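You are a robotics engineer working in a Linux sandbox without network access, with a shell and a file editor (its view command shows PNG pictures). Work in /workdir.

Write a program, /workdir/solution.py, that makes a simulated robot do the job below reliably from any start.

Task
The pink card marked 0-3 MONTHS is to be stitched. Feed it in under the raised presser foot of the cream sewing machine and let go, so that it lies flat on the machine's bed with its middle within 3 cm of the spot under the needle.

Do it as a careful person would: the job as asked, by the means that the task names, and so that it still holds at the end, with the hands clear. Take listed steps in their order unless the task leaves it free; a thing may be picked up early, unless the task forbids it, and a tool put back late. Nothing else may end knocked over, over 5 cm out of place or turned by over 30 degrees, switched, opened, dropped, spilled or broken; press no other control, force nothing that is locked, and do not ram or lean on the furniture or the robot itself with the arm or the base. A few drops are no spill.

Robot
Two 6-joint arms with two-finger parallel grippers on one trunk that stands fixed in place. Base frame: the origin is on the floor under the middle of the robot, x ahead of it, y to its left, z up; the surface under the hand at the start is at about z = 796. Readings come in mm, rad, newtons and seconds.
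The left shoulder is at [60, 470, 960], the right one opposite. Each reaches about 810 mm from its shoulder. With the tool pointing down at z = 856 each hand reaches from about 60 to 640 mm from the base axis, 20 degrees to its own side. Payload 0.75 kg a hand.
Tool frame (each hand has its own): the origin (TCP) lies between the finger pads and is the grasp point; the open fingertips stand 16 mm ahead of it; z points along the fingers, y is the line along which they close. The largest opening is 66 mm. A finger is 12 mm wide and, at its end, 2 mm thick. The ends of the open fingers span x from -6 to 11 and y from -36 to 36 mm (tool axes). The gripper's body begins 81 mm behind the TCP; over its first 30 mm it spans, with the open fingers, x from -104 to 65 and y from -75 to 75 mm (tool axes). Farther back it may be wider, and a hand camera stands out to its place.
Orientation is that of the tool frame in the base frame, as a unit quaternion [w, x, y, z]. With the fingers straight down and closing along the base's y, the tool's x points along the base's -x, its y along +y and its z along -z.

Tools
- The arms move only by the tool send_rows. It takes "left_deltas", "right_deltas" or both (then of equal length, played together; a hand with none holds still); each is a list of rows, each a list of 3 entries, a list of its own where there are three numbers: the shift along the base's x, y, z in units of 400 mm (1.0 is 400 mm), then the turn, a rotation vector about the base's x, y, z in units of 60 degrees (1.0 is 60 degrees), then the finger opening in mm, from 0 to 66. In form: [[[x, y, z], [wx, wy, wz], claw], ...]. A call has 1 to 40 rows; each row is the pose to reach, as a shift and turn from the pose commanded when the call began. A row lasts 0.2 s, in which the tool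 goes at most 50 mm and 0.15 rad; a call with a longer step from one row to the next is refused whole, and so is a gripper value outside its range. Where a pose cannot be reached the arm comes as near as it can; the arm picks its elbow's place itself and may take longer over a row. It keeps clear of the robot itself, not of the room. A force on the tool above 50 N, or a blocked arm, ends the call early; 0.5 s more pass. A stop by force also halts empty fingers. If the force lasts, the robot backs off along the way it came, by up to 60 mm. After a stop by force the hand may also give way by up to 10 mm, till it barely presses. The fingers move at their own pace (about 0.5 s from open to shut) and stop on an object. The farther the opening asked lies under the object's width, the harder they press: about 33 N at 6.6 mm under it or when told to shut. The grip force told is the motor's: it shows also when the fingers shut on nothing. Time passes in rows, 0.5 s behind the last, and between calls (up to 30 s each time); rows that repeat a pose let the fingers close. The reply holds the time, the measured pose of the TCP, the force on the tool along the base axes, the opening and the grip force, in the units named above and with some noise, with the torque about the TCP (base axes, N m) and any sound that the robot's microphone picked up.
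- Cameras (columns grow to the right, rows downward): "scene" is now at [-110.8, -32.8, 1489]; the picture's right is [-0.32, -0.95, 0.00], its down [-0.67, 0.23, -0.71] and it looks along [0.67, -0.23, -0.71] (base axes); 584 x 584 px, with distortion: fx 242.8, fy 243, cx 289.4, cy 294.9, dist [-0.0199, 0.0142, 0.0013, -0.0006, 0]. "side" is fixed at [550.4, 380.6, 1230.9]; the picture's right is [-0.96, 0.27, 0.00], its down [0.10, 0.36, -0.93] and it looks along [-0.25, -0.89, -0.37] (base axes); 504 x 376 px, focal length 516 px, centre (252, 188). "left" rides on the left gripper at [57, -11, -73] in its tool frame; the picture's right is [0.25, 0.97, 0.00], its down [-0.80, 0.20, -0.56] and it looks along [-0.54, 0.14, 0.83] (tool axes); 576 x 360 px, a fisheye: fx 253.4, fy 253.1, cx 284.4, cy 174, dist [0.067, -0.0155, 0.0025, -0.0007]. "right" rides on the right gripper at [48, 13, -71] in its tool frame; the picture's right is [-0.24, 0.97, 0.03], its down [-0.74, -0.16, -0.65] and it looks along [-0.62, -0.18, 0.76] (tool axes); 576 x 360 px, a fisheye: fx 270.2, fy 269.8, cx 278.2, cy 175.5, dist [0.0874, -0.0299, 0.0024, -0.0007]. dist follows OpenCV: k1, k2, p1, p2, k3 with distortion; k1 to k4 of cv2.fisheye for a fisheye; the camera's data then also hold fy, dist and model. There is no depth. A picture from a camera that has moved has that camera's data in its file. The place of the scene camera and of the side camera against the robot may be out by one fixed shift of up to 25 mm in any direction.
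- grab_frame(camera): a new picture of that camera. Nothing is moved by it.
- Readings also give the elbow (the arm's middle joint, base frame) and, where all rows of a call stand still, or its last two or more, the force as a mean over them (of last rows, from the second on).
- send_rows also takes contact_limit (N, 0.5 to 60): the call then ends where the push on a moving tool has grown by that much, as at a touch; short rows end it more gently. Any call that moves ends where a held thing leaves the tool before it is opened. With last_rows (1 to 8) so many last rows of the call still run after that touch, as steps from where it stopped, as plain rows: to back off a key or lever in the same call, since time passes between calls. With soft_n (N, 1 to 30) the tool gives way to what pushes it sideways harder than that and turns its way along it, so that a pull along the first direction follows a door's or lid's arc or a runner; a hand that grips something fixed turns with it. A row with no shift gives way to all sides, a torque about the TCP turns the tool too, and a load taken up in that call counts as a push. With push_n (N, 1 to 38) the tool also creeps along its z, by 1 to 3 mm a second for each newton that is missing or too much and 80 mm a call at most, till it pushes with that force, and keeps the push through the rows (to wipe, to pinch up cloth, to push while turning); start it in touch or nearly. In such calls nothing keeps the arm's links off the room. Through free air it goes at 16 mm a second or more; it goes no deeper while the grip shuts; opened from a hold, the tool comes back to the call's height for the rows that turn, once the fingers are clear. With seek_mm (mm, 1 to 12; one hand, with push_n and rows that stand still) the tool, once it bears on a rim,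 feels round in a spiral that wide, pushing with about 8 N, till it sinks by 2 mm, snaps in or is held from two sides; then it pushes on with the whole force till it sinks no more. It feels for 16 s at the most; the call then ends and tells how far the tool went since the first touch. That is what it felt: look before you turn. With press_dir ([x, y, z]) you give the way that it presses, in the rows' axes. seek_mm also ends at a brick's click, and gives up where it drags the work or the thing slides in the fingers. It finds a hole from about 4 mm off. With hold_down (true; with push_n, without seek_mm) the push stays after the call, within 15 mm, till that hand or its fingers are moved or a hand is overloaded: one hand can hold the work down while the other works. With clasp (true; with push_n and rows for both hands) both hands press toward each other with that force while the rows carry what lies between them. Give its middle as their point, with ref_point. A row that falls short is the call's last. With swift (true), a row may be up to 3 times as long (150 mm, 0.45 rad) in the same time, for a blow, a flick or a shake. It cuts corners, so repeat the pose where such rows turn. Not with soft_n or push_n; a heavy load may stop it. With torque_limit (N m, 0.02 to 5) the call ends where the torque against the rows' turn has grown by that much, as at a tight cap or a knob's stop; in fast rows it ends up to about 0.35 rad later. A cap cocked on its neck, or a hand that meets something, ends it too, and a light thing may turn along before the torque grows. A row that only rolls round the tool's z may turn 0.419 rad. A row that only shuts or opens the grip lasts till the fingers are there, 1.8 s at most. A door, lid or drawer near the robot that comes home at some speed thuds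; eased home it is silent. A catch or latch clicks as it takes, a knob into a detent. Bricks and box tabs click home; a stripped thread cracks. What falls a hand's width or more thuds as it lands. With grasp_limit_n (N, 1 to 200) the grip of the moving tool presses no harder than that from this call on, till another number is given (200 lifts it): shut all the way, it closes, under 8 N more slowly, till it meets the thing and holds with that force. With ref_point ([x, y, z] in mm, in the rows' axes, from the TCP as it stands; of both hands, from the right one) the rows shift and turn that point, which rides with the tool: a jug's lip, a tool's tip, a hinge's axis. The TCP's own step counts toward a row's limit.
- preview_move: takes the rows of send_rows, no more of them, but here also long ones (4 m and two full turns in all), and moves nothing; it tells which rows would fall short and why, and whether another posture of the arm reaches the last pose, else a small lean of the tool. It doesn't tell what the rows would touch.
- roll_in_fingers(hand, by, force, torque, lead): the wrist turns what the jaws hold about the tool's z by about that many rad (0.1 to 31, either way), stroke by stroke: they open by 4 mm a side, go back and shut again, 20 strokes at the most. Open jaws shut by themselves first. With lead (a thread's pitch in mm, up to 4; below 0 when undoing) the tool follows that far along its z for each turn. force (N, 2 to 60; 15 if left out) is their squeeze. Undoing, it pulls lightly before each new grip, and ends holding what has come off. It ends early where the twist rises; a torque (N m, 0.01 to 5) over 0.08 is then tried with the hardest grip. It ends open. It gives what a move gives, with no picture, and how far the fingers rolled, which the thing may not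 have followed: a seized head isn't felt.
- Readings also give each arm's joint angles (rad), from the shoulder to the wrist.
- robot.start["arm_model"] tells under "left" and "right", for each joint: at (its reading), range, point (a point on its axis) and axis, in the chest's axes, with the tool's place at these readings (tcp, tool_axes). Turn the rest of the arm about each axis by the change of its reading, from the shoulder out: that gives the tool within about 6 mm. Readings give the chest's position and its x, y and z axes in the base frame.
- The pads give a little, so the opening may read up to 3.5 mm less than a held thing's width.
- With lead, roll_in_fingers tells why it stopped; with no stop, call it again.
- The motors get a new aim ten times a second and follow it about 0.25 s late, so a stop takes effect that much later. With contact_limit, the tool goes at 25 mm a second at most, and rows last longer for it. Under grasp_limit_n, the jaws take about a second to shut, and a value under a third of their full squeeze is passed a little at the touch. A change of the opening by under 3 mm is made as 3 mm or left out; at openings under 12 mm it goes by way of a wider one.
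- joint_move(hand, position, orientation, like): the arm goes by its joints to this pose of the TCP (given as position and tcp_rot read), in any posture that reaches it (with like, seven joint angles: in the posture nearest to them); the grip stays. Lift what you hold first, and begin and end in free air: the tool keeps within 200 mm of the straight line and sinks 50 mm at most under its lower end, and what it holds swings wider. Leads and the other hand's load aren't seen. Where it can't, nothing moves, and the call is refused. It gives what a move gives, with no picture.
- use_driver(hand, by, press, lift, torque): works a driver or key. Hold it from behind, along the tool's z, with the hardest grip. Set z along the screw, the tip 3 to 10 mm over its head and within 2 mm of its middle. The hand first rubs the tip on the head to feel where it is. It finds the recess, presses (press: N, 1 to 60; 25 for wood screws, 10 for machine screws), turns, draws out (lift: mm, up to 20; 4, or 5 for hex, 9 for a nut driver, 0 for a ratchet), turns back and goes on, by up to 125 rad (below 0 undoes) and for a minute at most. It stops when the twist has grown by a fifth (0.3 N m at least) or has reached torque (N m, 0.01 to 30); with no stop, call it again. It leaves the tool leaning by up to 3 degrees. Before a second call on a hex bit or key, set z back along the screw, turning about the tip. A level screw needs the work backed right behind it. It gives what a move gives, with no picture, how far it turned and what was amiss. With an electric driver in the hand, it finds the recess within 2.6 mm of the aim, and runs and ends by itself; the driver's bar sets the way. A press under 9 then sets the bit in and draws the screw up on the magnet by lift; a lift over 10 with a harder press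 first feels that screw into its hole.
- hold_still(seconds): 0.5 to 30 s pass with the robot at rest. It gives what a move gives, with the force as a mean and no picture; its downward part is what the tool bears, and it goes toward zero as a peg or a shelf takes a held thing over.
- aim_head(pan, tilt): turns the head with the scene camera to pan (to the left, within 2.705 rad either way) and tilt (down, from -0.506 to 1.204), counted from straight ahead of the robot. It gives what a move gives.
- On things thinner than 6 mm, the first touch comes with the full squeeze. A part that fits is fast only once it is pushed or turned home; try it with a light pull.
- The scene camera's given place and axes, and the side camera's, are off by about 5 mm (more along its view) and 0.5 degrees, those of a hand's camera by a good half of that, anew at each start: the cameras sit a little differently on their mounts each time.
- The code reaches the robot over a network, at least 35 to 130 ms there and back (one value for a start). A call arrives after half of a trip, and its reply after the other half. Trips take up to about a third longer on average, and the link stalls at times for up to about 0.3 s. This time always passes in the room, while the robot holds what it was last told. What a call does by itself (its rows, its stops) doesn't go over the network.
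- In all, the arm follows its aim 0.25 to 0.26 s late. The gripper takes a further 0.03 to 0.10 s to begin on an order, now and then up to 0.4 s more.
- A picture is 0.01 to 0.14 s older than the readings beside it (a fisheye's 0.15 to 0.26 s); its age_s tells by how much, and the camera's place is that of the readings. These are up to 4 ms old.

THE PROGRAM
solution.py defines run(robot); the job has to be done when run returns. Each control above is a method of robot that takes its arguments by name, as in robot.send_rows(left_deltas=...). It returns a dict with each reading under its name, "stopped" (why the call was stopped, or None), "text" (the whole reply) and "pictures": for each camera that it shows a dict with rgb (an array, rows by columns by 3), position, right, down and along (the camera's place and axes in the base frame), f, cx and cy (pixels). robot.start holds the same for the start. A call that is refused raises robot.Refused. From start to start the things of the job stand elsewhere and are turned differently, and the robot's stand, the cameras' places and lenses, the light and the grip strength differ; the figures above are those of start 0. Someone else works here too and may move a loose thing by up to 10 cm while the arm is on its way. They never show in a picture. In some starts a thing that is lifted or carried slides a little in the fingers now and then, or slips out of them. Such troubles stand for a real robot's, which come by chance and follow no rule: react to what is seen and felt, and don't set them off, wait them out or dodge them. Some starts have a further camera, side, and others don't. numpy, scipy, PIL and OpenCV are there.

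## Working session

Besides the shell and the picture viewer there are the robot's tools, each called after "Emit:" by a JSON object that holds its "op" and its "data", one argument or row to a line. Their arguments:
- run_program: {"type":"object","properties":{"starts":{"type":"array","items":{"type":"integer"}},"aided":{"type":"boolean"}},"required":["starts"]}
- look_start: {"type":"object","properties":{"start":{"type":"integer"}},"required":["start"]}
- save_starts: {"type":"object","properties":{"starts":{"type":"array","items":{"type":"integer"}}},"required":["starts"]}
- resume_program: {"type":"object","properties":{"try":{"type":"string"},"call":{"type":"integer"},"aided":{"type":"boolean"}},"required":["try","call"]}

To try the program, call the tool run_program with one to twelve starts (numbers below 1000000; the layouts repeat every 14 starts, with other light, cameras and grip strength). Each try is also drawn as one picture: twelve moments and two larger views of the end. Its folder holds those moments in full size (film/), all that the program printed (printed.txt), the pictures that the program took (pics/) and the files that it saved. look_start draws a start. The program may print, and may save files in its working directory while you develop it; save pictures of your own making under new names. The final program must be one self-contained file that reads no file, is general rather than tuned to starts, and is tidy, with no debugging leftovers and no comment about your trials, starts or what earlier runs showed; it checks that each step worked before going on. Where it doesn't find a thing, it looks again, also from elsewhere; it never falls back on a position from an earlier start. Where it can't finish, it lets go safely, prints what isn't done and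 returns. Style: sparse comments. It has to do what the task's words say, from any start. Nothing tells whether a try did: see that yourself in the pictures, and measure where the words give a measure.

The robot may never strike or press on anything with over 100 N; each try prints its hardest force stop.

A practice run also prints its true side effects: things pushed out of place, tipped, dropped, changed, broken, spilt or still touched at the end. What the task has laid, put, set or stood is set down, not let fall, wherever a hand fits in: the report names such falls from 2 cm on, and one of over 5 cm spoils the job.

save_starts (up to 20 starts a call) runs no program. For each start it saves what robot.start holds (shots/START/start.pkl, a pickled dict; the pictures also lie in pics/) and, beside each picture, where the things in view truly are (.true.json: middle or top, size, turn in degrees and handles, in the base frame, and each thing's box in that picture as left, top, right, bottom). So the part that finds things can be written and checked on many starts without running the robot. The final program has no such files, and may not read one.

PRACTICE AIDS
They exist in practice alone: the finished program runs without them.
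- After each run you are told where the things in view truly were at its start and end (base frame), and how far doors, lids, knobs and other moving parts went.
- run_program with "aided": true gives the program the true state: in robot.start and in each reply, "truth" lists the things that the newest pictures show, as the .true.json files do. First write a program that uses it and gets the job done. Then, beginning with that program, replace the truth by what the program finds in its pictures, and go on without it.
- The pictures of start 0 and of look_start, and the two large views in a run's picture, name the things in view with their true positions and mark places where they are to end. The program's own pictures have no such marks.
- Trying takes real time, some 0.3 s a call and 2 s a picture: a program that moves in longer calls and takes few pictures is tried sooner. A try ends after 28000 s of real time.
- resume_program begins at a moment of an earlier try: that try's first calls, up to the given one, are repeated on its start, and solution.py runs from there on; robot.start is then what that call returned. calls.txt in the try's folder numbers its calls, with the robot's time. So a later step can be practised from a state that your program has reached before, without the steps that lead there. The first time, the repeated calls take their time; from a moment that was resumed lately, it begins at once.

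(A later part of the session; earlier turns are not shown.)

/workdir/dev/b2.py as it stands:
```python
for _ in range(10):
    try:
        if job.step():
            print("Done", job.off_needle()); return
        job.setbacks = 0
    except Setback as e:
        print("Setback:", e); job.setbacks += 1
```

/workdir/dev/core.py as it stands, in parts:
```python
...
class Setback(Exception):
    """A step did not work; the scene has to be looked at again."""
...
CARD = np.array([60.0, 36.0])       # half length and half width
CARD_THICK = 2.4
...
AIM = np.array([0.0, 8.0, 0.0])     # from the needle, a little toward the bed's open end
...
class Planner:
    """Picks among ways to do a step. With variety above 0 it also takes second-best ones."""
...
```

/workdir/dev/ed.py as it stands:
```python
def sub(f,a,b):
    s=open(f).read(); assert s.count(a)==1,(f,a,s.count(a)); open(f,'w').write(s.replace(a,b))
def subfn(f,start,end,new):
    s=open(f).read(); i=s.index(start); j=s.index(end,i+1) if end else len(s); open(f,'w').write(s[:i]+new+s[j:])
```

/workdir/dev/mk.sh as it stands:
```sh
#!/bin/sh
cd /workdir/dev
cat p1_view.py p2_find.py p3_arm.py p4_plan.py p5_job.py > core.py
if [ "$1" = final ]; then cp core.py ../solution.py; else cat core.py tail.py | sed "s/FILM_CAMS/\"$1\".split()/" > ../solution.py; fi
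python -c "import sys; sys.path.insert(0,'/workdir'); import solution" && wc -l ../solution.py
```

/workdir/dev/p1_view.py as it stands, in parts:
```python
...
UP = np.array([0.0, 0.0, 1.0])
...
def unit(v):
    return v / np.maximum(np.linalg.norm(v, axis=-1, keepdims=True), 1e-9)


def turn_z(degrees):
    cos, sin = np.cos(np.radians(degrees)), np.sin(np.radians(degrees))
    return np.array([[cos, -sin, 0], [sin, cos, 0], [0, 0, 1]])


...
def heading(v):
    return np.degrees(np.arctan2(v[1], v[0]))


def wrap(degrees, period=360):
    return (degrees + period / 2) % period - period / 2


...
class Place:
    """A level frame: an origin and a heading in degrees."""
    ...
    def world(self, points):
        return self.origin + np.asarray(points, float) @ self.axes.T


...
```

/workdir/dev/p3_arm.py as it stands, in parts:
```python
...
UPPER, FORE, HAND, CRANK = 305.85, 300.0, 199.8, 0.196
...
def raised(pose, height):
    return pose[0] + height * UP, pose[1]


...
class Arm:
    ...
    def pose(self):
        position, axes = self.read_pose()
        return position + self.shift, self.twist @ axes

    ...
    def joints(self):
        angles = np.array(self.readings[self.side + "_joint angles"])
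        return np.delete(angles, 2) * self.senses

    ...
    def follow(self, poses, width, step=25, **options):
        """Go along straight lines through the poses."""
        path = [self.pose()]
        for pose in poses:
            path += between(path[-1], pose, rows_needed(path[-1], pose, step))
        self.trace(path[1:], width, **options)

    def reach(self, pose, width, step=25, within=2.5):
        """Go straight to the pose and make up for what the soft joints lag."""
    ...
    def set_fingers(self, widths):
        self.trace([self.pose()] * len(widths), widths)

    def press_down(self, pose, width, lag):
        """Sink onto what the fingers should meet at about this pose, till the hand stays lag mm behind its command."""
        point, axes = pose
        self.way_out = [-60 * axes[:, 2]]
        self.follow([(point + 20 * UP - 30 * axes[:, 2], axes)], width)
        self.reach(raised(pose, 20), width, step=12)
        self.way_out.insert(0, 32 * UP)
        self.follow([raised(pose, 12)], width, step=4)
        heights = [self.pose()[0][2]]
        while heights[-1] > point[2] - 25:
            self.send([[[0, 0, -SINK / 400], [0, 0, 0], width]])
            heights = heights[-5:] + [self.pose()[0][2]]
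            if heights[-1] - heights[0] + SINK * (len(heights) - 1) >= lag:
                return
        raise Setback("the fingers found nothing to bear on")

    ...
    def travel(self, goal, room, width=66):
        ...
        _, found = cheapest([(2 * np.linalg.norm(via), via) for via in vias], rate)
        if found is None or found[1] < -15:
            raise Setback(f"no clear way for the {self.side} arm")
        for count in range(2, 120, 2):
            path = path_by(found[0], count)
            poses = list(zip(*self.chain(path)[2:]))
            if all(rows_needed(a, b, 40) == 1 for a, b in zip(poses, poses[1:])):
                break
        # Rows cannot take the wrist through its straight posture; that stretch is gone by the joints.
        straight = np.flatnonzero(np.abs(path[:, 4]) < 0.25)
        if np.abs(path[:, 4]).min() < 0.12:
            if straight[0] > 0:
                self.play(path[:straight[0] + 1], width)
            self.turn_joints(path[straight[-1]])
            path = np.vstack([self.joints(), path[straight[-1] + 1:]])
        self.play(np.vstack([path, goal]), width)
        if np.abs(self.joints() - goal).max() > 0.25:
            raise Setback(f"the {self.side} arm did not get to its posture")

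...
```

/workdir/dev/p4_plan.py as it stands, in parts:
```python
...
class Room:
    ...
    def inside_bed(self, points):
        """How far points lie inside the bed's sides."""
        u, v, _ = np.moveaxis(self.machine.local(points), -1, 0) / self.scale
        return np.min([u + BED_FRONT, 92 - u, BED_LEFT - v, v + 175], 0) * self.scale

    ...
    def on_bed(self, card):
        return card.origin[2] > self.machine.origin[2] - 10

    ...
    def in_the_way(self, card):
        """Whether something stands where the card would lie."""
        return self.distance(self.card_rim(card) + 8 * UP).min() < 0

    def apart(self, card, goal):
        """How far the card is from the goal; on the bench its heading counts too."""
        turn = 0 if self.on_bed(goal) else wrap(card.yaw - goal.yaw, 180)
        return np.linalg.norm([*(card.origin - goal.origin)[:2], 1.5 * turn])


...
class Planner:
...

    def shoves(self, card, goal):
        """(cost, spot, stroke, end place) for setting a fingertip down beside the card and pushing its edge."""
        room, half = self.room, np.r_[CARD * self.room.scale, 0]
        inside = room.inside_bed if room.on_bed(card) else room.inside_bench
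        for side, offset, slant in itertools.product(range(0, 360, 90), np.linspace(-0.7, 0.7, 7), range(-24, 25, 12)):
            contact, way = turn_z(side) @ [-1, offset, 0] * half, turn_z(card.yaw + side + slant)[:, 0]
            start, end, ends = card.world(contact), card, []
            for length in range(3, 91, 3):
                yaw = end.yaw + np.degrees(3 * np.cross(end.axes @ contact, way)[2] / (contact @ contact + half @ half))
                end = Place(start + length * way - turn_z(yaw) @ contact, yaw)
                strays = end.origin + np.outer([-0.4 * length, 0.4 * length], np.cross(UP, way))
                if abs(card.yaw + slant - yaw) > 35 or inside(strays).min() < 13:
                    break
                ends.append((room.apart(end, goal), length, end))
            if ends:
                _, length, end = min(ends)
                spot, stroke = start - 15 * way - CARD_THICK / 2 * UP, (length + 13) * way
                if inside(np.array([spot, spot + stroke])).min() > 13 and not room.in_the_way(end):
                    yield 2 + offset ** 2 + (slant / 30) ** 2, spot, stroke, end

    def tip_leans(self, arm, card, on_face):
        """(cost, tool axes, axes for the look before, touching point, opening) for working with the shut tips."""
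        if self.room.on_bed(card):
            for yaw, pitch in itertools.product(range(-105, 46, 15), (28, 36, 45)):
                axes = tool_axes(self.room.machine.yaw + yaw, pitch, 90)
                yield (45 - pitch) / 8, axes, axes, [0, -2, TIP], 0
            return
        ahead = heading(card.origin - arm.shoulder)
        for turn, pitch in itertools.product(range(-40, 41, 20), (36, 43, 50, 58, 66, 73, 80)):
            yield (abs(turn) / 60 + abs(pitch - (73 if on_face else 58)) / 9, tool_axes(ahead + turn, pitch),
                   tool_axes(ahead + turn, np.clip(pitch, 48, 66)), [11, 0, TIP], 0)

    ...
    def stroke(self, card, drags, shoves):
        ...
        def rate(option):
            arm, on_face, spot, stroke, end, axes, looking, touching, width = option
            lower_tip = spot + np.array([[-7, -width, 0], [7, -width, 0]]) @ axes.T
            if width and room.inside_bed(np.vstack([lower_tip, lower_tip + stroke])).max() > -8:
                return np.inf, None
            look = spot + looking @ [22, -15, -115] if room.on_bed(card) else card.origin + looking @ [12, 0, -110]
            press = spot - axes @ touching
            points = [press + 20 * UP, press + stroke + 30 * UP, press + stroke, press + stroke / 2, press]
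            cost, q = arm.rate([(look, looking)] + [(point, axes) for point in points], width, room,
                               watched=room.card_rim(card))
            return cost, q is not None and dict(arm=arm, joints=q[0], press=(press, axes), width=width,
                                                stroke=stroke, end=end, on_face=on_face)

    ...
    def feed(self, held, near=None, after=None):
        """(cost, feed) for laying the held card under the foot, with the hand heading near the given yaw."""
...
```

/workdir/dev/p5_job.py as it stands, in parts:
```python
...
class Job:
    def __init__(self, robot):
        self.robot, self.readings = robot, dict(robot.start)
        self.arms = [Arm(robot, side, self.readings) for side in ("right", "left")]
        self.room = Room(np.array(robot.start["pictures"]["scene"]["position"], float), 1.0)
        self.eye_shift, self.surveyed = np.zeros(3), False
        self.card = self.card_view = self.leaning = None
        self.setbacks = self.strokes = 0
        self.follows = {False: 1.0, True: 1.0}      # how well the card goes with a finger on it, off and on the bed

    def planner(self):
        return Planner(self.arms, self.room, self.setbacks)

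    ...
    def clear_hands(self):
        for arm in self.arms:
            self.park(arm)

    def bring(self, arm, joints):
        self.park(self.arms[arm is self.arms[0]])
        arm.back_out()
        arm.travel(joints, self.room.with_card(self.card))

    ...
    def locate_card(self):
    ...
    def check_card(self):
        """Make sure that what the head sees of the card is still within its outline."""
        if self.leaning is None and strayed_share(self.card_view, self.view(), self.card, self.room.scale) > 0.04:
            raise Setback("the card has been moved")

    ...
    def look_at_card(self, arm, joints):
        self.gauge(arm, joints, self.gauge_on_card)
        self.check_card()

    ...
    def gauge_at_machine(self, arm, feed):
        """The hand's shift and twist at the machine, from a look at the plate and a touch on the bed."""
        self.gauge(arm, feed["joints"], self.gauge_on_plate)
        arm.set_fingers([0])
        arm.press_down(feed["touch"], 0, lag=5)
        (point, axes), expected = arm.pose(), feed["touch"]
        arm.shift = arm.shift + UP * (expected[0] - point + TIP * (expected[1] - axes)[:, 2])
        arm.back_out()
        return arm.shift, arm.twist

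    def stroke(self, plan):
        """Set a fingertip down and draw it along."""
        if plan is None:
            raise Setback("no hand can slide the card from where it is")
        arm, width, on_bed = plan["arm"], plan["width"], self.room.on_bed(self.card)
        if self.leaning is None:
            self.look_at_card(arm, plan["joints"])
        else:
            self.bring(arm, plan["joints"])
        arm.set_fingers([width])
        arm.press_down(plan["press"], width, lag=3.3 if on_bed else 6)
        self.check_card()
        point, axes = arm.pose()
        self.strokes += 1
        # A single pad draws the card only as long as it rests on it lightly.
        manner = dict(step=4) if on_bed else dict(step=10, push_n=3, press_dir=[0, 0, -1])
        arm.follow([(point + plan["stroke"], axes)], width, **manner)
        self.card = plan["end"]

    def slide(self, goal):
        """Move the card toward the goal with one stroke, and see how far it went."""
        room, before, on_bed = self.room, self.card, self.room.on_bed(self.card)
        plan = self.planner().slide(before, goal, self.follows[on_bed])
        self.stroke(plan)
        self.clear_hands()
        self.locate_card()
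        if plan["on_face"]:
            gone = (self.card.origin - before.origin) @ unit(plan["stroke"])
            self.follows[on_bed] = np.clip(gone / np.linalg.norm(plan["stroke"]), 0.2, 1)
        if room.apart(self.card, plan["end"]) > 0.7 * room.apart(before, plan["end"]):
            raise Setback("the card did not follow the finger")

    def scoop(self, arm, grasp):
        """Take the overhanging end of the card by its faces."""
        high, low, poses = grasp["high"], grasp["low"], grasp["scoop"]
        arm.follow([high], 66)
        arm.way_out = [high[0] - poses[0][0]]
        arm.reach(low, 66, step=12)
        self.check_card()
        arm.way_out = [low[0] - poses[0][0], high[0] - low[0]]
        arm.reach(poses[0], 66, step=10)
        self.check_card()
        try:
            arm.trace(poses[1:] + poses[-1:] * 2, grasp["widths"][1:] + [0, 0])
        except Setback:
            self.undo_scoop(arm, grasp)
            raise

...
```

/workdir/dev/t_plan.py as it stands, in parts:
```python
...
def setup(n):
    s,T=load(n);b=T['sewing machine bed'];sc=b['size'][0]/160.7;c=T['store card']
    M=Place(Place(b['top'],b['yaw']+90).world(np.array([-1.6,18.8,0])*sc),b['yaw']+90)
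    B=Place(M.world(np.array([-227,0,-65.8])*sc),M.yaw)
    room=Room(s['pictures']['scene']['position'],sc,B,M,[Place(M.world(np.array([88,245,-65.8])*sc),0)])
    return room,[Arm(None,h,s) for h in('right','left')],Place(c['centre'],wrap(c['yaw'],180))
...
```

```bash
cd /workdir/dev; cat ed.py; python - <<'EOF'
from ed import *
subfn('p4_plan.py','    def shoves(self','    def tip_leans(','''    def shoves(self, card, goal):
        """(cost, spot, stroke, end place) for pushing the card's edge with a fingertip.

        The tip is set down beside the card, or hangs beside the bed where the card overhangs it."""
        room, half = self.room, np.r_[CARD * self.room.scale, 0]
        inside = room.inside_bed if room.on_bed(card) else room.inside_bench
        for side, offset, slant in itertools.product(range(0, 360, 90), np.linspace(-0.9, 0.9, 9), range(-36, 37, 12)):
            contact, way = turn_z(side) @ [-1, offset, 0] * half, turn_z(card.yaw + side + slant)[:, 0]
            start, end, ends = card.world(contact), card, []
            hanging = room.on_bed(card) and inside(start) < 0
            if not hanging and (abs(offset) > 0.7 or abs(slant) > 24):
                continue
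            for length in range(3, 91, 3):
                yaw = end.yaw + np.degrees(3 * np.cross(end.axes @ contact, way)[2] / (contact @ contact + half @ half))
                end = Place(start + length * way - turn_z(yaw) @ contact, yaw)
                strays = end.origin + np.outer([-0.4 * length, 0.4 * length], np.cross(UP, way))
                unsafe = inside(start + length * way) > -4 if hanging else inside(strays).min() < 13
                if unsafe or abs(card.yaw + slant - yaw) > (45 if hanging else 35):
                    break
                ends.append((room.apart(end, goal), length, end))
            if ends:
                _, length, end = min(ends)
                spot, stroke = start - 15 * way - CARD_THICK / 2 * UP, (length + 13) * way
                if hanging:
                    yield offset ** 2 + (slant / 30) ** 2, spot - 5 * way - 5 * UP, stroke + 8 * way, end
                elif inside(np.array([spot, spot + stroke])).min() > 13 and not room.in_the_way(end):
                    yield 2 + offset ** 2 + (slant / 30) ** 2, spot, stroke, end

''')
sub('p4_plan.py','''            look = spot + looking @ [22, -15, -115]''','''            hanging = room.on_bed(card) and room.inside_bed(spot) < 0
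            if hanging and abs(wrap(heading(axes[:, 2]) - heading(stroke), 360)) > 25:
                return np.inf, None
            look = spot + looking @ [22, -15, -115]''')
sub('p4_plan.py','stroke=stroke, end=end, on_face=on_face)','stroke=stroke, end=end, on_face=on_face, hanging=hanging)')
sub('p3_arm.py','''    def press_down(self, pose, width, lag):
        """Sink onto what the fingers should meet at about this pose, till the hand stays lag mm behind its command."""
        point, axes = pose
        self.way_out = [-60 * axes[:, 2]]
        self.follow([(point + 20 * UP - 30 * axes[:, 2], axes)], width)
        self.reach(raised(pose, 20), width, step=12)
        self.way_out.insert(0, 32 * UP)
        self.follow([raised(pose, 12)], width, step=4)
        heights = [self.pose()[0][2]]
        while heights[-1] > point[2] - 25:
''','''    def hover(self, pose, width):
        """Come in along the fingers to a little above this pose."""
        point, axes = pose
        self.set_fingers([width])
        self.way_out = [-60 * axes[:, 2]]
        self.follow([(point + 20 * UP - 30 * axes[:, 2], axes)], width)
        self.reach(raised(pose, 20), width, step=12)
        self.way_out.insert(0, 32 * UP)

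    def press_down(self, pose, width, lag):
        """Sink onto what the fingers should meet at about this pose, till the hand stays lag mm behind its command."""
        self.hover(pose, width)
        self.follow([raised(pose, 12)], width, step=4)
        heights = [self.pose()[0][2]]
        while heights[-1] > pose[0][2] - 25:
''')
sub('p3_arm.py','''        # Rows cannot take the wrist through its straight posture; that stretch is gone by the joints.
        straight = np.flatnonzero(np.abs(path[:, 4]) < 0.25)
        if np.abs(path[:, 4]).min() < 0.12:''','''        # Rows cannot take the wrist or the elbow through its straight posture; that stretch is gone by the joints.
        bends = np.minimum(np.abs(path[:, 4]), path[:, 2] - CRANK)
        straight = np.flatnonzero(bends < 0.25)
        if bends.min() < 0.12:''')
sub('p5_job.py','''        arm.set_fingers([0])
        arm.press_down(feed["touch"]''','''        arm.press_down(feed["touch"]''')
sub('p5_job.py','''        arm.set_fingers([width])
        arm.press_down(plan["press"], width, lag=3.3 if on_bed else 6)
        self.check_card()
        point, axes = arm.pose()
        self.strokes += 1
        # A single pad draws the card only as long as it rests on it lightly.
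''','''        if plan["hanging"]:
            arm.hover(plan["press"], width)
            arm.reach(plan["press"], width, step=6)
        else:
            # Whether a single pad draws the card best under a light or a firm touch depends on the friction.
            lightly = on_bed and not (plan["on_face"] and self.strokes % 2)
            arm.press_down(plan["press"], width, lag=3.3 if lightly else 8 if on_bed else 6)
        self.check_card()
        point, axes = arm.pose()
        self.strokes += 1
        if plan["hanging"]:
            arm.way_out.insert(0, -15 * unit(plan["stroke"]))
''')
EOF
grep -n "def wrap" -A4 p1_view.py; grep -n "def heading" -A3 p1_view.py; cat t_sim.py
```

```text
def sub(f,a,b):
    s=open(f).read(); assert s.count(a)==1,(f,a,s.count(a)); open(f,'w').write(s.replace(a,b))
def subfn(f,start,end,new):
    s=open(f).read(); i=s.index(start); j=s.index(end,i+1) if end else len(s); open(f,'w').write(s[:i]+new+s[j:])
36:def wrap(degrees, period=360):
37-    return (degrees + period / 2) % period - period / 2
38-
39-
40-def box_distance(local, half):
32:def heading(v):
33-    return np.degrees(np.arctan2(v[1], v[0]))
34-
35-
import os; os.environ['OMP_NUM_THREADS']=os.environ['OPENBLAS_NUM_THREADS']='1'
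exec(open('t_plan.py').read().split("if __name__")[0])
from multiprocessing import Pool
np.set_printoptions(precision=0,suppress=True)
POST={0:(97,235),1:(165,295),2:(108,268),3:(122,205),4:(115,230),5:(200,240),6:(142,290),7:(218,268),8:(174,227),9:(83,255),10:(132,308),11:(121,292),12:(171,239),13:(214,201)}
def case(seed):
    n=seed%14; rnd=np.random.default_rng(seed); room,arms,card=setup(n); M=room.machine
    room=Room(room.eye,room.scale,room.bench,M,[Place(M.world([*POST[n],-65.8*room.scale]),0)])
    while True:
        c=Place(card.origin+turn_z(rnd.uniform(0,360))[:,0]*rnd.uniform(50,100),card.yaw+rnd.uniform(-30,30))
        if not room.in_the_way(c) and room.inside_bench(c.origin)>25: return room,arms,c,rnd
def one(seed):
    room,arms,card,rnd=case(seed); M=room.machine; log=[f'{seed} L{seed%14}',M.local(card.origin)[:2],round(card.yaw-M.yaw)]
    true_follow=rnd.choice([0.2,0.93]); follows=1.0; strokes=setbacks=0; t=time.process_time()
    for _ in range(30):
        P=Planner(arms,room,setbacks)
        G=P.take([(0,card)]+[(1.5+.3*strokes+c,p) for c,p in P.edge_places(card)])
        if G and G['card'] is card: log.append('OK'); break
        S=G and P.slide(card,P.way_to_edge(card,G['card'],follows),follows)
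        if not S:
            log.append('noslide' if G else 'nograsp'); log.append('FAIL'); break
        strokes+=1; before=card
        if S['on_face']: card=Place(card.origin+true_follow*S['stroke'],card.yaw+rnd.normal(0,6)); follows=true_follow
        else: card=Place(S['end'].origin+np.r_[rnd.normal(0,.05,2)*np.linalg.norm(S['stroke']),0],S['end'].yaw+rnd.normal(0,.12)*np.linalg.norm(S['stroke']))
        setbacks=setbacks+1 if room.apart(card,S['end'])>.7*room.apart(before,S['end']) else 0
        log.append(S['arm'].side[0]+'fe'[not S['on_face']])
    else: log.append('LONG')
    print(*log,'%.0fs'%(time.process_time()-t),flush=True)
if __name__=='__main__': Pool(2).map(one,eval(sys.argv[1]),1)
```

```bash
cd /workdir/dev; python - <<'EOF'
from ed import *
subfn('p5_job.py','    def stroke(self, plan):','    def scoop(self','''    def stroke(self, plan):
        """Set a fingertip on or beside the card and draw it along."""
        if plan is None:
            raise Setback("no hand can slide the card from where it is")
        arm, width, on_bed = plan["arm"], plan["width"], self.room.on_bed(self.card)
        if self.leaning is None:
            self.look_at_card(arm, plan["joints"])
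        else:
            self.bring(arm, plan["joints"])
        if plan["hanging"]:
            arm.hover(plan["press"], width)
            arm.reach(plan["press"], width, step=6)
            arm.way_out.insert(0, -15 * unit(plan["stroke"]))
        elif on_bed:
            arm.press_down(plan["press"], width, lag=8 if self.firmly and plan["on_face"] else 3.3)
        else:
            arm.press_down(plan["press"], width, lag=6)
        self.check_card()
        point, axes = arm.pose()
        self.strokes += 1
        manner = dict(step=4) if on_bed else dict(step=10, push_n=3, press_dir=[0, 0, -1])
        arm.follow([(point + plan["stroke"], axes)], width, **manner)
        self.card = plan["end"]

    def slide(self, goal):
        """Move the card toward the goal with one stroke, and see how far it went."""
        room, before, on_bed = self.room, self.card, self.room.on_bed(self.card)
        plan = self.planner().slide(before, goal, self.follows[on_bed])
        self.stroke(plan)
        self.clear_hands()
        self.locate_card()
        if plan["on_face"]:
            gone = (self.card.origin - before.origin) @ unit(plan["stroke"])
            self.follows[on_bed] = np.clip(gone / np.linalg.norm(plan["stroke"]), 0.2, 1)
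            if on_bed and self.follows[on_bed] < 0.5:
                self.firmly = not self.firmly       # the friction decides which touch a single pad draws better with
        if room.apart(self.card, plan["end"]) > 0.7 * room.apart(before, plan["end"]):
            raise Setback("the card did not follow the finger")

''')
sub('p5_job.py','''        self.eye_shift, self.surveyed = np.zeros(3), False
''','''        self.eye_shift, self.surveyed, self.firmly = np.zeros(3), False, False
''')
EOF
./mk.sh ""; cat > t_bed.py <<'EOF'
import os; os.environ['OMP_NUM_THREADS']=os.environ['OPENBLAS_NUM_THREADS']='1'
exec(open('t_plan.py').read().split("if __name__")[0])
from multiprocessing import Pool
np.set_printoptions(precision=0,suppress=True)
def one(seed):
    n=seed%14; rnd=np.random.default_rng(seed); room,arms,_=setup(n); M=room.machine
    fy=rnd.uniform(-60,25); off=-rnd.uniform(18,48)*turn_z(fy)[:,0]+np.r_[rnd.normal(0,5,2),1.2]
    card=Place(M.world(AIM+off),M.yaw+fy-rnd.uniform(5,80)); log=[f'{seed} L{n}',off[:2],round(wrap(card.yaw-M.yaw,180))]
    true_follow=rnd.choice([0.07,0.07,1]); follows=1.0; strokes=setbacks=0; t=time.process_time()
    for _ in range(25):
        goal=Place(M.world(AIM),card.yaw)
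        if room.apart(card,goal)<=min(13+strokes+setbacks,17): log.append('OK'); break
        S=Planner(arms,room,setbacks).slide(card,goal,follows)
        if not S or setbacks>8: log.append('FAIL'); break
        strokes+=1; before=card
        if S['on_face']: card=Place(card.origin+true_follow*S['stroke'],card.yaw); follows=max(true_follow,.2)
        else: card=Place(S['end'].origin+np.r_[rnd.normal(0,.05,2)*np.linalg.norm(S['stroke']),0],S['end'].yaw+rnd.normal(0,.12)*np.linalg.norm(S['stroke']))
        setbacks=setbacks+1 if room.apart(card,S['end'])>.7*room.apart(before,S['end']) else 0
        log.append(('h' if S['hanging'] else 'fe'[not S['on_face']])+'%.0f'%room.apart(card,goal))
    else: log.append('LONG')
    print(*log,'%.0fs'%(time.process_time()-t),flush=True)
if __name__=='__main__': Pool(2).map(one,eval(sys.argv[1]),1)
EOF
time python t_bed.py 'range(42)'
```

```text
1565 ../solution.py
1 L1 [-43.   7.] -45 h11 OK 1s
2 L2 [-23.   4.] -88 f0 OK 1s
3 L3 [-13.  17.] -65 f20 h6 OK 1s
4 L4 [-23.  -8.] -30 f23 h10 OK 1s
5 L5 [-43.  -4.] -1 h17 f16 OK 1s
6 L6 [-40.   6.] -70 f0 OK 1s
7 L7 [-46.   1.] -34 h8 OK 0s
8 L8 [-47.  24.] 78 h8 OK 1s
9 L9 [-34.  -3.] -45 h12 OK 1s
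10 L10 [-26.  -7.] -22 h5 OK 1s
11 L11 [-15.  22.] -65 f25 h1 OK 1s
12 L12 [-33.  33.] -70 h11 OK 1s
13 L13 [-38. -10.] 3 h11 OK 0s
0 L0 [-23.   3.] -72 f21 f20 f18 f17 f16 OK 14s
15 L1 [-50.  -4.] -49 h15 f0 OK 1s
16 L2 [-25.  11.] -63 f26 h10 OK 1s
17 L3 [-25. -11.] -9 f26 h12 OK 1s
18 L4 [-32.  12.] 76 f10 OK 1s
19 L5 [-40.  16.] -53 h14 f13 OK 2s
20 L6 [-19.  20.] -72 h8 OK 1s
21 L7 [-45.   4.] -46 h15 f14 OK 1s
22 L8 [-28.   8.] -68 f27 h22 h14 OK 4s
14 L0 [-36. -20.] -42 f39 h24 f22 f21 f19 f18 f17 OK 17s
23 L9 [-38. -11.] -55 f36 h18 e10 OK 3s
25 L11 [-15.   2.] -51 f14 OK 1s
26 L12 [-18.  16.] -84 h7 OK 1s
27 L13 [-23.  -5.] -76 f22 f21 f21 f20 e13 OK 10s
28 L0 [-45. -12.] 4 h24 f0 OK 2s
29 L1 [-20.  27.] -70 f5 OK 1s
30 L2 [-29.  19.] 76 h7 OK 1s
31 L3 [-16. -11.] -39 f0 OK 1s
32 L4 [-24.  29.] 77 f35 h4 OK 1s
24 L10 [-31.  15.] -79 f33 h24 f23 f22 f22 f21 f20 f19 f18 f18 f17 e13 OK 24s
34 L6 [-9. 41.] 79 h1 OK 1s
35 L7 [-21.  20.] -44 h4 OK 1s
33 L5 [-29.  14.] -71 f31 h29 h19 e8 OK 7s
37 L9 [-44.   3.] -29 h14 OK 0s
36 L8 [-23.  20.] 79 f28 h1 OK 1s
39 L11 [-32.   6.] -66 f30 h23 h12 OK 2s
38 L10 [-20.   9.] 86 f21 e17 h6 OK 3s
41 L13 [-38. -12.] -48 h18 f17 e6 OK 3s
40 L12 [-43.   2.] -55 h18 f17 f16 OK 4s
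real	1m1.800s
user	2m0.987s
sys	0m0.357s
```

```bash
cd /workdir/dev; for s in 203 205 207 208; do sed -n '/refeed/,$p' ../runs/030_start$s/trace.txt | grep -m1 "pic scene"; done; python res.py 030_start205 17 b2.py
```

```text
   #80 pic scene [17] ([549.0, -303.0, 984.0], 160.0, 0)
   #74 pic scene [17] ([578.0, -445.0, 902.0], 137.0, 0)
   #121 pic scene [27] ([602.0, -593.0, 1000.0], 134.0, 0)
   #78 pic scene [17] ([507.0, -175.0, 900.0], 122.0, 0)
```

Emit:
{"op": "resume_program", "data": {
  "try": "030_start205",
  "call": 73,
  "aided": true
}}

```text
start 205: the program ran to its end; ended at 206 s after 40 calls; force stops 0; side effects: none; picture: runs/038_start205/film.png
truly, at the start (base frame, mm): store card middle [581.0, -269.0, 835.0], turned -180.0 degrees; sewing machine bed top [619.0, -474.0, 901.0], turned -90.0 degrees; sewing machine sew button middle [582.0, -522.0, 1047.0], slid to -0.0 (shut 0.0, open 3.0); sewing machine foot lever middle [603.0, -406.0, 1026.0], turned to 0.1 degrees (shut 0.0, open 50.0); denim patch middle [510.0, 145.0, 835.0], its own corners [[571.0, 202.0, 835.0], [458.0, 204.0, 839.0], [450.0, 91.0, 835.0], [564.0, 89.0, 835.0]], 100% lying open; sewing machine stitch dial middle [551.0, -696.0, 987.0], turned to 0.0 degrees (shut 0.0, open 120.0); sewing machine presser foot middle [630.0, -455.0, 944.0], slid to 0.0 (shut 0.0, open 22.0); sewing machine middle [629.0, -570.0, 984.0], turned -90.0 degrees; fabric shaver power switch middle [662.0, -198.0, 915.0], slid to -0.0 (shut 0.0, open 13.0)
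truly, at the end (base frame, mm): store card middle [616.0, -445.0, 902.0], turned 122.0 degrees; sewing machine bed top [619.0, -474.0, 901.0], turned -90.0 degrees; thermostat dial middle [301.0, 796.0, 1247.0], turned to 120.0 degrees (shut 0.0, open 240.0); sewing machine stitch dial middle [551.0, -696.0, 987.0], turned to 0.0 degrees (shut 0.0, open 120.0); hook rail second hook middle [577.0, 768.0, 1051.0], turned to 42.0 degrees (shut 0.0, open 42.0); sewing machine sew button middle [582.0, -522.0, 1047.0], slid to -0.0 (shut 0.0, open 3.0)
truly, parts that move: sewing machine sew button slides from 0 (shut) to 3 (open) mm: -0 at the start, -0 to -0 on the way, -0 at the end; sewing machine foot lever turns from 0 (shut) to 50 (open) degrees: 0.1 at the start, 0.1 to 0.1 on the way, 0.1 at the end; sewing machine stitch dial turns from 0 (shut) to 120 (open) degrees: 0 at the start, 0 to 0 on the way, 0 at the end; sewing machine presser foot slides from 0 (shut) to 22 (open) mm: 0 at the start, 0 to 0 on the way, 0 at the end; fabric shaver power switch slides from 0 (shut) to 13 (open) mm: -0 at the start, -0 to -0 on the way, -0 at the end; thermostat dial turns from 0 (shut) to 240 (open) degrees: 120 at the start, 120 to 120 on the way, 120 at the end; hook rail second hook turns from 0 (shut) to 42 (open) degrees: 42 at the start, 42 to 42 on the way, 42 at the end; sewing machine power switch slides from 0 (shut) to 13 (open) mm: -0 at the start, -0 to -0 on the way, -0 at the end
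slide slide Done 7.861406592776878
```

```bash
cd /workdir/dev; cut -c1-330 ../runs/038_start205/trace.txt | grep -v travel | tail -42
```

```text
   #3 pic right [1] ([578.0, -445.0, 902.0], 137.0, 0)
  gauge_on_card 10 O([ -2.5 -18.1   0.2  -0.7  -2.9  -3.4] sc0.93 [1.  1.  1.  0.7])
   #4 pic scene [2] ([578.0, -445.0, 902.0], 137.0, 0)
   #5 t144.8 r hover n1 [-0.  0. -0.] miss [ 0.2  0.2 -0.3] at [ 405.6 -467.5  967. ] w 0.0 F [ 0. -0.  4.] 
   #6 t146.4 r hover n5 [ 68.8  28.3 -27.2] miss [1.5 0.6 0.7] at [ 475.9 -438.6  940.5] w 0.0 F [-11.   2.  -0.] 
   #7 t147.6 r hover n3 [ 16.8  10.1 -21.9] miss [ 0.7 -1.3 -1.7] at [ 493.4 -429.8  916.9] w 0.0 F [-12.   0.   2.] 
   #8 t149.2 r reach n5 [ -0.7   1.3 -18.3] miss [-0.6  0.9  0.8] at [ 492.1 -427.6  899.4] w 0.0 F [ 1. -2.  6.] 
   #9 pic scene [3] ([578.0, -445.0, 902.0], 137.0, 0)
   #10 t152.7 r follow n14 [47.3  8.4 -0. ] miss [-4.5 -0.6 -5.6] at [ 534.9 -419.8  893.8] w 0.0 F [-28.  -1.   4.] 
   #11 t153.7 r back_out n2 [-14.8  -2.6  -0. ] miss [5.4 1.  3.3] at [ 525.5 -421.4  897.1] w 0.0 F [15. -2. -4.] 
   #12 t154.9 r back_out n3 [ 0. -0. 32.] miss [ 0.1 -1.3 -0.9] at [ 525.6 -422.7  928.2] w 0.0 F [  0.   2. -10.] 
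   #13 t156.5 r back_out n5 [-36.6 -21.5  42.4] miss [-0.9 -0.8  2.9] at [ 488.1 -445.   973.5] w 0.0 F [15. -1. -3.] 
   #15 pic scene [4] ([594.0, -448.0, 902.0], 122.0, 0)
  see_card 1.9s (1.000 P([ 598.3 -450.4  892.3] -58.2))
  find_posts 0.0s (P([ 715.  -205.6  824.2] -0.2))
> step ()
   #16 pic scene [5] ([594.0, -448.0, 902.0], 122.0, 0)
  see_card 1.7s (1.000 P([ 598.3 -450.3  892.3] -58.3))
  find_posts 0.0s (P([ 714.9 -205.5  824.2] -0.2))
> slide (P([ 620.8 -449.7  891.1] -58.3))
  plan_slide 1.1s {arm=right joints=[ 0.6  0.6  1.3 -0.9  1.4 -2.8] press=([ 560.2 -381.4  877.3] R[-59.5  38.   90. ]) width=66 stroke=[22.5  0.7 -0. ] end=P([ 620.8 -449.7  892.3] -58.3) on_face=True hanging=False}
   #18 pic right [6] ([594.0, -448.0, 902.0], 122.0, 0)
  gauge_on_card 19 O([ -6.1  -0.2 -19.4   3.5   2.1   0.6] sc0.93 [1.  1.  0.7 1. ])
   #19 pic scene [7] ([594.0, -448.0, 902.0], 122.0, 0)
   #20 t175.1 r press_down n1 [ 0. -0.  0.] miss [0.5 0.2 0.3] at [ 546.  -314.6  948.1] w 65.7 F [-2. -2.  4.] 
   #21 t176.3 r press_down n3 [  8.3 -46.3 -12.9] miss [1.4 0.3 3.9] at [ 555.7 -360.6  939.1] w 65.7 F [17. 11. -3.] 
   #22 t177.7 r press_down n4 [ 10.5 -20.6 -22.4] miss [-2.4  0.6 -3.1] at [ 563.8 -380.6  913.6] w 65.7 F [1. 2. 4.] 
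   #23 t178.6 r press_down n2 [ 2.4 -0.6  3.1] miss [ 2.1 -0.1 -0.3] at [ 568.3 -381.3  916.4] w 65.7 F [-15.  -8.   1.] 
   #24 t179.8 r press_down n3 [-2.1  0.1 -7.7] miss [ 1.3 -1.1  0.6] at [ 567.5 -382.3  909.3] w 65.7 F [2. 2. 4.] 
  pressed #32 [51.4 42.4 16.9 19.7 12.6 10.8  8.5  6.3  4.1  2.2  1.4  1.   0.9] xy [ 1.5 -1.9]
   #33 pic scene [8] ([594.0, -448.0, 902.0], 122.0, 0)
   #34 t188.1 r follow n7 [22.5  0.7 -0. ] miss [-1.1  1.7  0.1] at [ 589.1 -380.7  897.7] w 66.0 F [-17.  -8.   4.] 
   #35 t189.3 r back_out n3 [ 0.  0. 32.] miss [ 1.2 -1.3 -2.9] at [ 590.3 -382.   926.8] w 65.7 F [-1. -2. -9.] 
   #36 t190.5 r back_out n3 [-24.   40.7  36.9] miss [-0.3  1.9  0.2] at [ 566.  -339.4  963.9] w 65.7 F [ 0. -1. -8.] 
   #39 pic scene [9] ([616.0, -445.0, 902.0], 122.0, 0)
  see_card 2.0s (1.000 P([ 621.1 -450.3  892.3] -57.7))
  find_posts 0.0s (P([ 714.9 -205.6  824.2] -0.2))
> step ()
   #40 pic scene [10] ([616.0, -445.0, 902.0], 122.0, 0)
  see_card 1.7s (1.000 P([ 621.1 -449.8  892.3] -58.5))
  find_posts 0.0s (P([ 714.9 -205.5  824.2] -0.2))
Done 7.861406592776878
```

```bash
cd /workdir/dev; grep -m1 plan_slide ../runs/038_start205/trace.txt; ls ../runs/038_start205/film ../runs/038_start205/pics; python mont.py '038_start205' 3 1 3z 4z
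```

```text
  plan_slide 0.7s {arm=right joints=[-0.3 -0.2  2.4  1.   0.7 -0. ] press=([ 490.2 -446.5  898.8] R[30.5 45.  90. ]) width=0 stroke=[47.3  8.4  0. ] end=P([ 608.9 -449.6  892.3] -48.0) on_face=False hanging=True}
../runs/038_start205/film:
00_0s.png
01_21s.png
02_45s.png
03_61s.png
04_97s.png
05_119s.png
06_137s.png
07_149s.png
08_162s.png
09_184s.png
10_199s.png
11_206s.png

../runs/038_start205/pics:
091_scene.json
091_scene.png
093_right.json
093_right.png
094_scene.json
094_scene.png
099_scene.json
099_scene.png
106_scene.json
106_scene.png
107_scene.json
107_scene.png
110_right.json
110_right.png
111_scene.json
111_scene.png
126_scene.json
126_scene.png
133_scene.json
133_scene.png
134_scene.json
134_scene.png
```

View /workdir/m1.png

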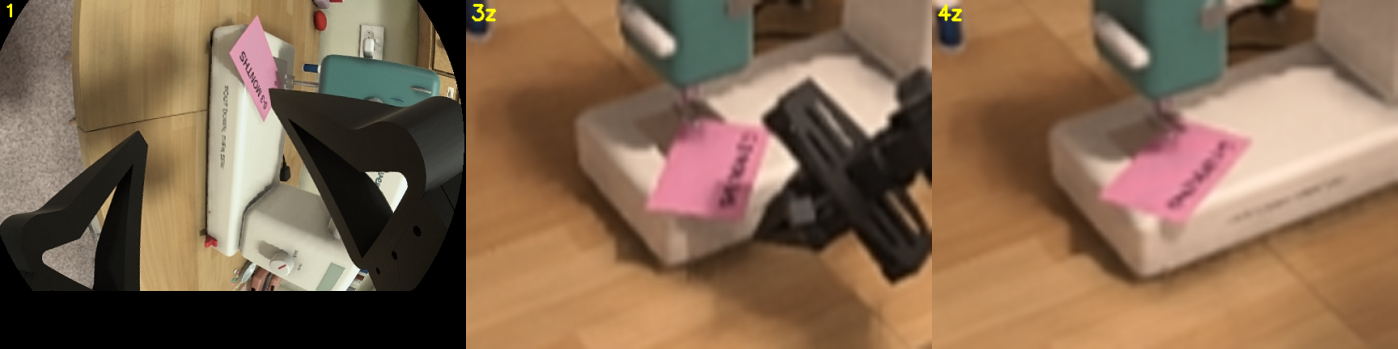

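```bash
cd /workdir/dev; python - <<'EOF'
from ed import *
sub('p4_plan.py','np.linspace(-0.9, 0.9, 9)','np.linspace(-1, 1, 9)')
sub('p4_plan.py','''            hanging = room.on_bed(card) and inside(start) < 0
            if not hanging and (abs(offset) > 0.7 or abs(slant) > 24):
                continue
''','''            hanging = room.on_bed(card) and inside(start) < 0
            if not (hanging if abs(offset) == 1 else abs(slant) <= 24):
                continue
''')
sub('p4_plan.py','inside(start + length * way) > -4 if','inside(start + length * way) > -6 if')
sub('p4_plan.py','yield offset ** 2 + (slant / 30) ** 2, spot - 5 * way','yield 1 + (slant / 50) ** 2, spot - 5 * way')
sub('p4_plan.py','heading(stroke), 360)) > 25:','heading(stroke))) > 18:')
EOF
./mk.sh "";  python res.py 030_start205 17 b2.py
```

```text
1565 ../solution.py
```

Emit:
{"op": "resume_program", "data": {
  "try": "030_start205",
  "call": 73,
  "aided": true
}}

```text
start 205: the program ran to its end; ended at 190 s after 38 calls; force stops 0; side effects: none; picture: runs/039_start205/film.png
truly, at the start (base frame, mm): store card middle [581.0, -269.0, 835.0], turned -180.0 degrees; sewing machine bed top [619.0, -474.0, 901.0], turned -90.0 degrees; sewing machine sew button middle [582.0, -522.0, 1047.0], slid to -0.0 (shut 0.0, open 3.0); sewing machine foot lever middle [603.0, -406.0, 1026.0], turned to 0.1 degrees (shut 0.0, open 50.0); denim patch middle [510.0, 145.0, 835.0], its own corners [[571.0, 202.0, 835.0], [458.0, 204.0, 839.0], [450.0, 91.0, 835.0], [564.0, 89.0, 835.0]], 100% lying open; sewing machine stitch dial middle [551.0, -696.0, 987.0], turned to 0.0 degrees (shut 0.0, open 120.0); sewing machine presser foot middle [630.0, -455.0, 944.0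], slid to 0.0 (shut 0.0, open 22.0); sewing machine middle [629.0, -570.0, 984.0], turned -90.0 degrees; fabric shaver power switch middle [662.0, -198.0, 915.0], slid to -0.0 (shut 0.0, open 13.0)
truly, at the end (base frame, mm): store card middle [618.0, -448.0, 902.0], turned 118.0 degrees; sewing machine bed top [619.0, -474.0, 901.0], turned -90.0 degrees; thermostat dial middle [301.0, 796.0, 1247.0], turned to 120.0 degrees (shut 0.0, open 240.0); hook rail first hook middle [514.0, 801.0, 1066.0], turned to 0.0 degrees (shut 0.0, open 42.0); sewing machine stitch dial middle [551.0, -696.0, 987.0], turned to 0.0 degrees (shut 0.0, open 120.0); hook rail second hook middle [577.0, 768.0, 1051.0], turned to 42.0 degrees (shut 0.0, open 42.0); sewing machine sew button middle [582.0, -522.0, 1047.0], slid to -0.0 (shut 0.0, open 3.0)
truly, parts that move: sewing machine sew button slides from 0 (shut) to 3 (open) mm: -0 at the start, -0 to -0 on the way, -0 at the end; sewing machine foot lever turns from 0 (shut) to 50 (open) degrees: 0.1 at the start, 0.1 to 0.1 on the way, 0.1 at the end; sewing machine stitch dial turns from 0 (shut) to 120 (open) degrees: 0 at the start, 0 to 0 on the way, 0 at the end; sewing machine presser foot slides from 0 (shut) to 22 (open) mm: 0 at the start, 0 to 0 on the way, 0 at the end; fabric shaver power switch slides from 0 (shut) to 13 (open) mm: -0 at the start, -0 to -0 on the way, -0 at the end; thermostat dial turns from 0 (shut) to 240 (open) degrees: 120 at the start, 120 to 120 on the way, 120 at the end; hook rail first hook turns from 0 (shut) to 42 (open) degrees: 0 at the start, 0 to 0 on the way, 0 at the end; hook rail second hook turns from 0 (shut) to 42 (open) degrees: 42 at the start, 42 to 42 on the way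, 42 at the end
slide slide Done 5.305308317325964
```

```bash
cd /workdir/dev; (echo "job.follows[True] = 0.2"; cat b2.py) > b5.py; python res.py 030_start203 17 b5.py
```

```text
(no output)
```

Emit:
{"op": "resume_program", "data": {
  "try": "030_start203",
  "call": 79,
  "aided": true
}}

```text
start 203: the program ran to its end; ended at 166 s after 17 calls; force stops 0; side effects: none; picture: runs/040_start203/film.png
truly, at the start (base frame, mm): store card middle [524.0, -55.0, 910.0], turned -178.0 degrees; sewing machine bed top [584.0, -335.0, 983.0], turned -88.0 degrees; sewing machine sew button middle [545.0, -389.0, 1144.0], slid to -0.0 (shut 0.0, open 3.0); blue bib middle [427.0, 560.0, 909.0], its own corners [[497.0, 641.0, 909.0], [361.0, 638.0, 909.0], [359.0, 482.0, 909.0], [495.0, 484.0, 910.0]], 100% lying open; sewing machine foot lever middle [564.0, -260.0, 1121.0], turned to 0.1 degrees (shut 0.0, open 50.0); denim patch middle [435.0, 347.0, 910.0], its own corners [[501.0, 413.0, 909.0], [375.0, 409.0, 914.0], [371.0, 284.0, 909.0], [497.0, 287.0, 909.0]], 100% lying open; sewing machine needle bar middle [581.0, -313.0, 1057.0], slid to 1.0 (shut 0.0, open 29.0); sewing machine presser foot middle [596.0, -313.0, 1030.0], slid to 0.0 (shut 0.0, open 24.0); yarn winder crank middle [602.0, 606.0, 972.0], turned to -0.0 degrees (shut 0.0, open 360.0); sewing machine middle [599.0, -440.0, 1075.0], turned -88.0 degrees; sewing machine stitch dial middle [518.0, -584.0, 1078.0], turned to 0.0 degrees (shut 0.0, open 120.0); belt punch lever middle [700.0, 255.0, 1156.0], turned to -0.0 degrees (shut 0.0, open 32.0); yarn winder cone middle [703.0, 639.0, 1005.0], turned to -0.0 degrees (shut 0.0, open 360.0); bag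 strap middle [711.0, 442.0, 910.0], turned -178.0 degrees; bag strap middle [713.0, 394.0, 910.0], turned -178.0 degrees; sewing machine power switch middle [507.0, -614.0, 938.0], slid to -0.0 (shut 0.0, open 15.0)
truly, at the end (base frame, mm): store card middle [572.0, -299.0, 984.0], turned 163.0 degrees; sewing machine bed top [584.0, -335.0, 983.0], turned -88.0 degrees; sewing machine stitch dial middle [518.0, -584.0, 1078.0], turned to 0.0 degrees (shut 0.0, open 120.0); blue bib middle [427.0, 560.0, 909.0], its own corners [[497.0, 641.0, 909.0], [361.0, 638.0, 909.0], [359.0, 482.0, 909.0], [495.0, 484.0, 910.0]], 100% lying open; sewing machine power switch middle [507.0, -614.0, 938.0], slid to -0.0 (shut 0.0, open 15.0); sewing machine sew button middle [545.0, -389.0, 1144.0], slid to -0.0 (shut 0.0, open 3.0); sewing machine middle [599.0, -440.0, 1075.0], turned -88.0 degrees; yarn winder crank middle [602.0, 606.0, 972.0], turned to -0.0 degrees (shut 0.0, open 360.0)
truly, parts that move: sewing machine sew button slides from 0 (shut) to 3 (open) mm: -0 at the start, -0 to -0 on the way, -0 at the end; sewing machine foot lever turns from 0 (shut) to 50 (open) degrees: 0.1 at the start, 0.1 to 0.1 on the way, 0.1 at the end; sewing machine needle bar slides from 0 (shut) to 29 (open) mm: 1 at the start, 1 to 1.3 on the way, 1.3 at the end; sewing machine presser foot slides from 0 (shut) to 24 (open) mm: 0 at the start, 0 to 0 on the way, 0 at the end; yarn winder crank turns from 0 (shut) to 360 (open) degrees: -0 at the start, -0 to -0 on the way, -0 at the end; sewing machine stitch dial turns from 0 (shut) to 120 (open) degrees: 0 at the start, 0 to 0 on the way, 0 at the end; belt punch lever turns from 0 (shut) to 32 (open) degrees: -0 at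 the start, -0 to -0 on the way, -0 at the end; yarn winder cone turns from 0 (shut) to 360 (open) degrees: -0 at the start, -0 to -0 on the way, -0 at the end
slide Done 16.020770166765562
```

```bash
cd /workdir/dev; python res.py 030_start208 17 b5.py
```

```text
(no output)
```

Emit:
{"op": "resume_program", "data": {
  "try": "030_start208",
  "call": 77,
  "aided": true
}}

```text
start 208: the program ran to its end; ended at 245 s after 57 calls; force stops 0; side effects: none; picture: runs/041_start208/film.png
truly, at the start (base frame, mm): store card middle [354.0, -24.0, 833.0], turned -178.0 degrees; sewing machine bed top [538.0, -216.0, 898.0], turned -88.0 degrees; sewing machine sew button middle [503.0, -265.0, 1044.0], slid to -0.0 (shut 0.0, open 3.0); sewing machine foot lever middle [520.0, -149.0, 1023.0], turned to 0.1 degrees (shut 0.0, open 50.0); sewing machine stitch dial middle [479.0, -441.0, 985.0], turned to 0.0 degrees (shut 0.0, open 120.0); sewing machine needle bar middle [536.0, -197.0, 965.0], slid to 1.0 (shut 0.0, open 26.0); sewing machine middle [552.0, -311.0, 981.0], turned -88.0 degrees; sewing machine presser foot middle [549.0, -196.0, 941.0], slid to 0.0 (shut 0.0, open 22.0); bobbin middle [571.0, 151.0, 837.0], turned 139.0 degrees; sewing machine power switch middle [469.0, -468.0, 858.0], slid to -0.0 (shut 0.0, open 13.0); fabric shaver power switch middle [652.0, 67.0, 913.0], slid to -0.0 (shut 0.0, open 13.0); bobbin middle [626.0, 126.0, 837.0], turned -127.0 degrees; denim patch middle [406.0, 399.0, 833.0], its own corners [[465.0, 458.0, 832.0], [351.0, 455.0, 836.0], [348.0, 342.0, 832.0], [461.0, 345.0, 832.0]], 100% lying open; fabric shaver middle [675.0, 54.0, 896.0], turned -118.0 degrees;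 belt punch lever middle [644.0, 316.0, 1055.0], turned to -0.0 degrees (shut 0.0, open 32.0)
truly, at the end (base frame, mm): store card middle [526.0, -195.0, 900.0], turned 106.0 degrees; sewing machine bed top [538.0, -216.0, 898.0], turned -88.0 degrees; sewing machine stitch dial middle [479.0, -441.0, 985.0], turned to 0.0 degrees (shut 0.0, open 120.0); sewing machine hand wheel middle [559.0, -506.0, 1037.0], turned to 0.0 degrees (shut 0.0, open 360.0); blue bib middle [398.0, 591.0, 832.0], its own corners [[462.0, 664.0, 832.0], [339.0, 662.0, 832.0], [337.0, 521.0, 832.0], [460.0, 523.0, 833.0]], 100% lying open
truly, parts that move: sewing machine sew button slides from 0 (shut) to 3 (open) mm: -0 at the start, -0 to -0 on the way, -0 at the end; sewing machine foot lever turns from 0 (shut) to 50 (open) degrees: 0.1 at the start, 0.1 to 0.1 on the way, 0.1 at the end; sewing machine stitch dial turns from 0 (shut) to 120 (open) degrees: 0 at the start, 0 to 0 on the way, 0 at the end; sewing machine needle bar slides from 0 (shut) to 26 (open) mm: 1 at the start, 1 to 1.4 on the way, 1.4 at the end; sewing machine presser foot slides from 0 (shut) to 22 (open) mm: 0 at the start, 0 to 0 on the way, 0 at the end; sewing machine power switch slides from 0 (shut) to 13 (open) mm: -0 at the start, -0 to -0 on the way, -0 at the end; fabric shaver power switch slides from 0 (shut) to 13 (open) mm: -0 at the start, -0 to -0 on the way, -0 at the end; belt punch lever turns from 0 (shut) to 32 (open) degrees: -0 at the start, -0 to -0 on the way, -0 at the end
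slide slide Setback: the card did not follow the finger slide Done 8.585154327205686
```

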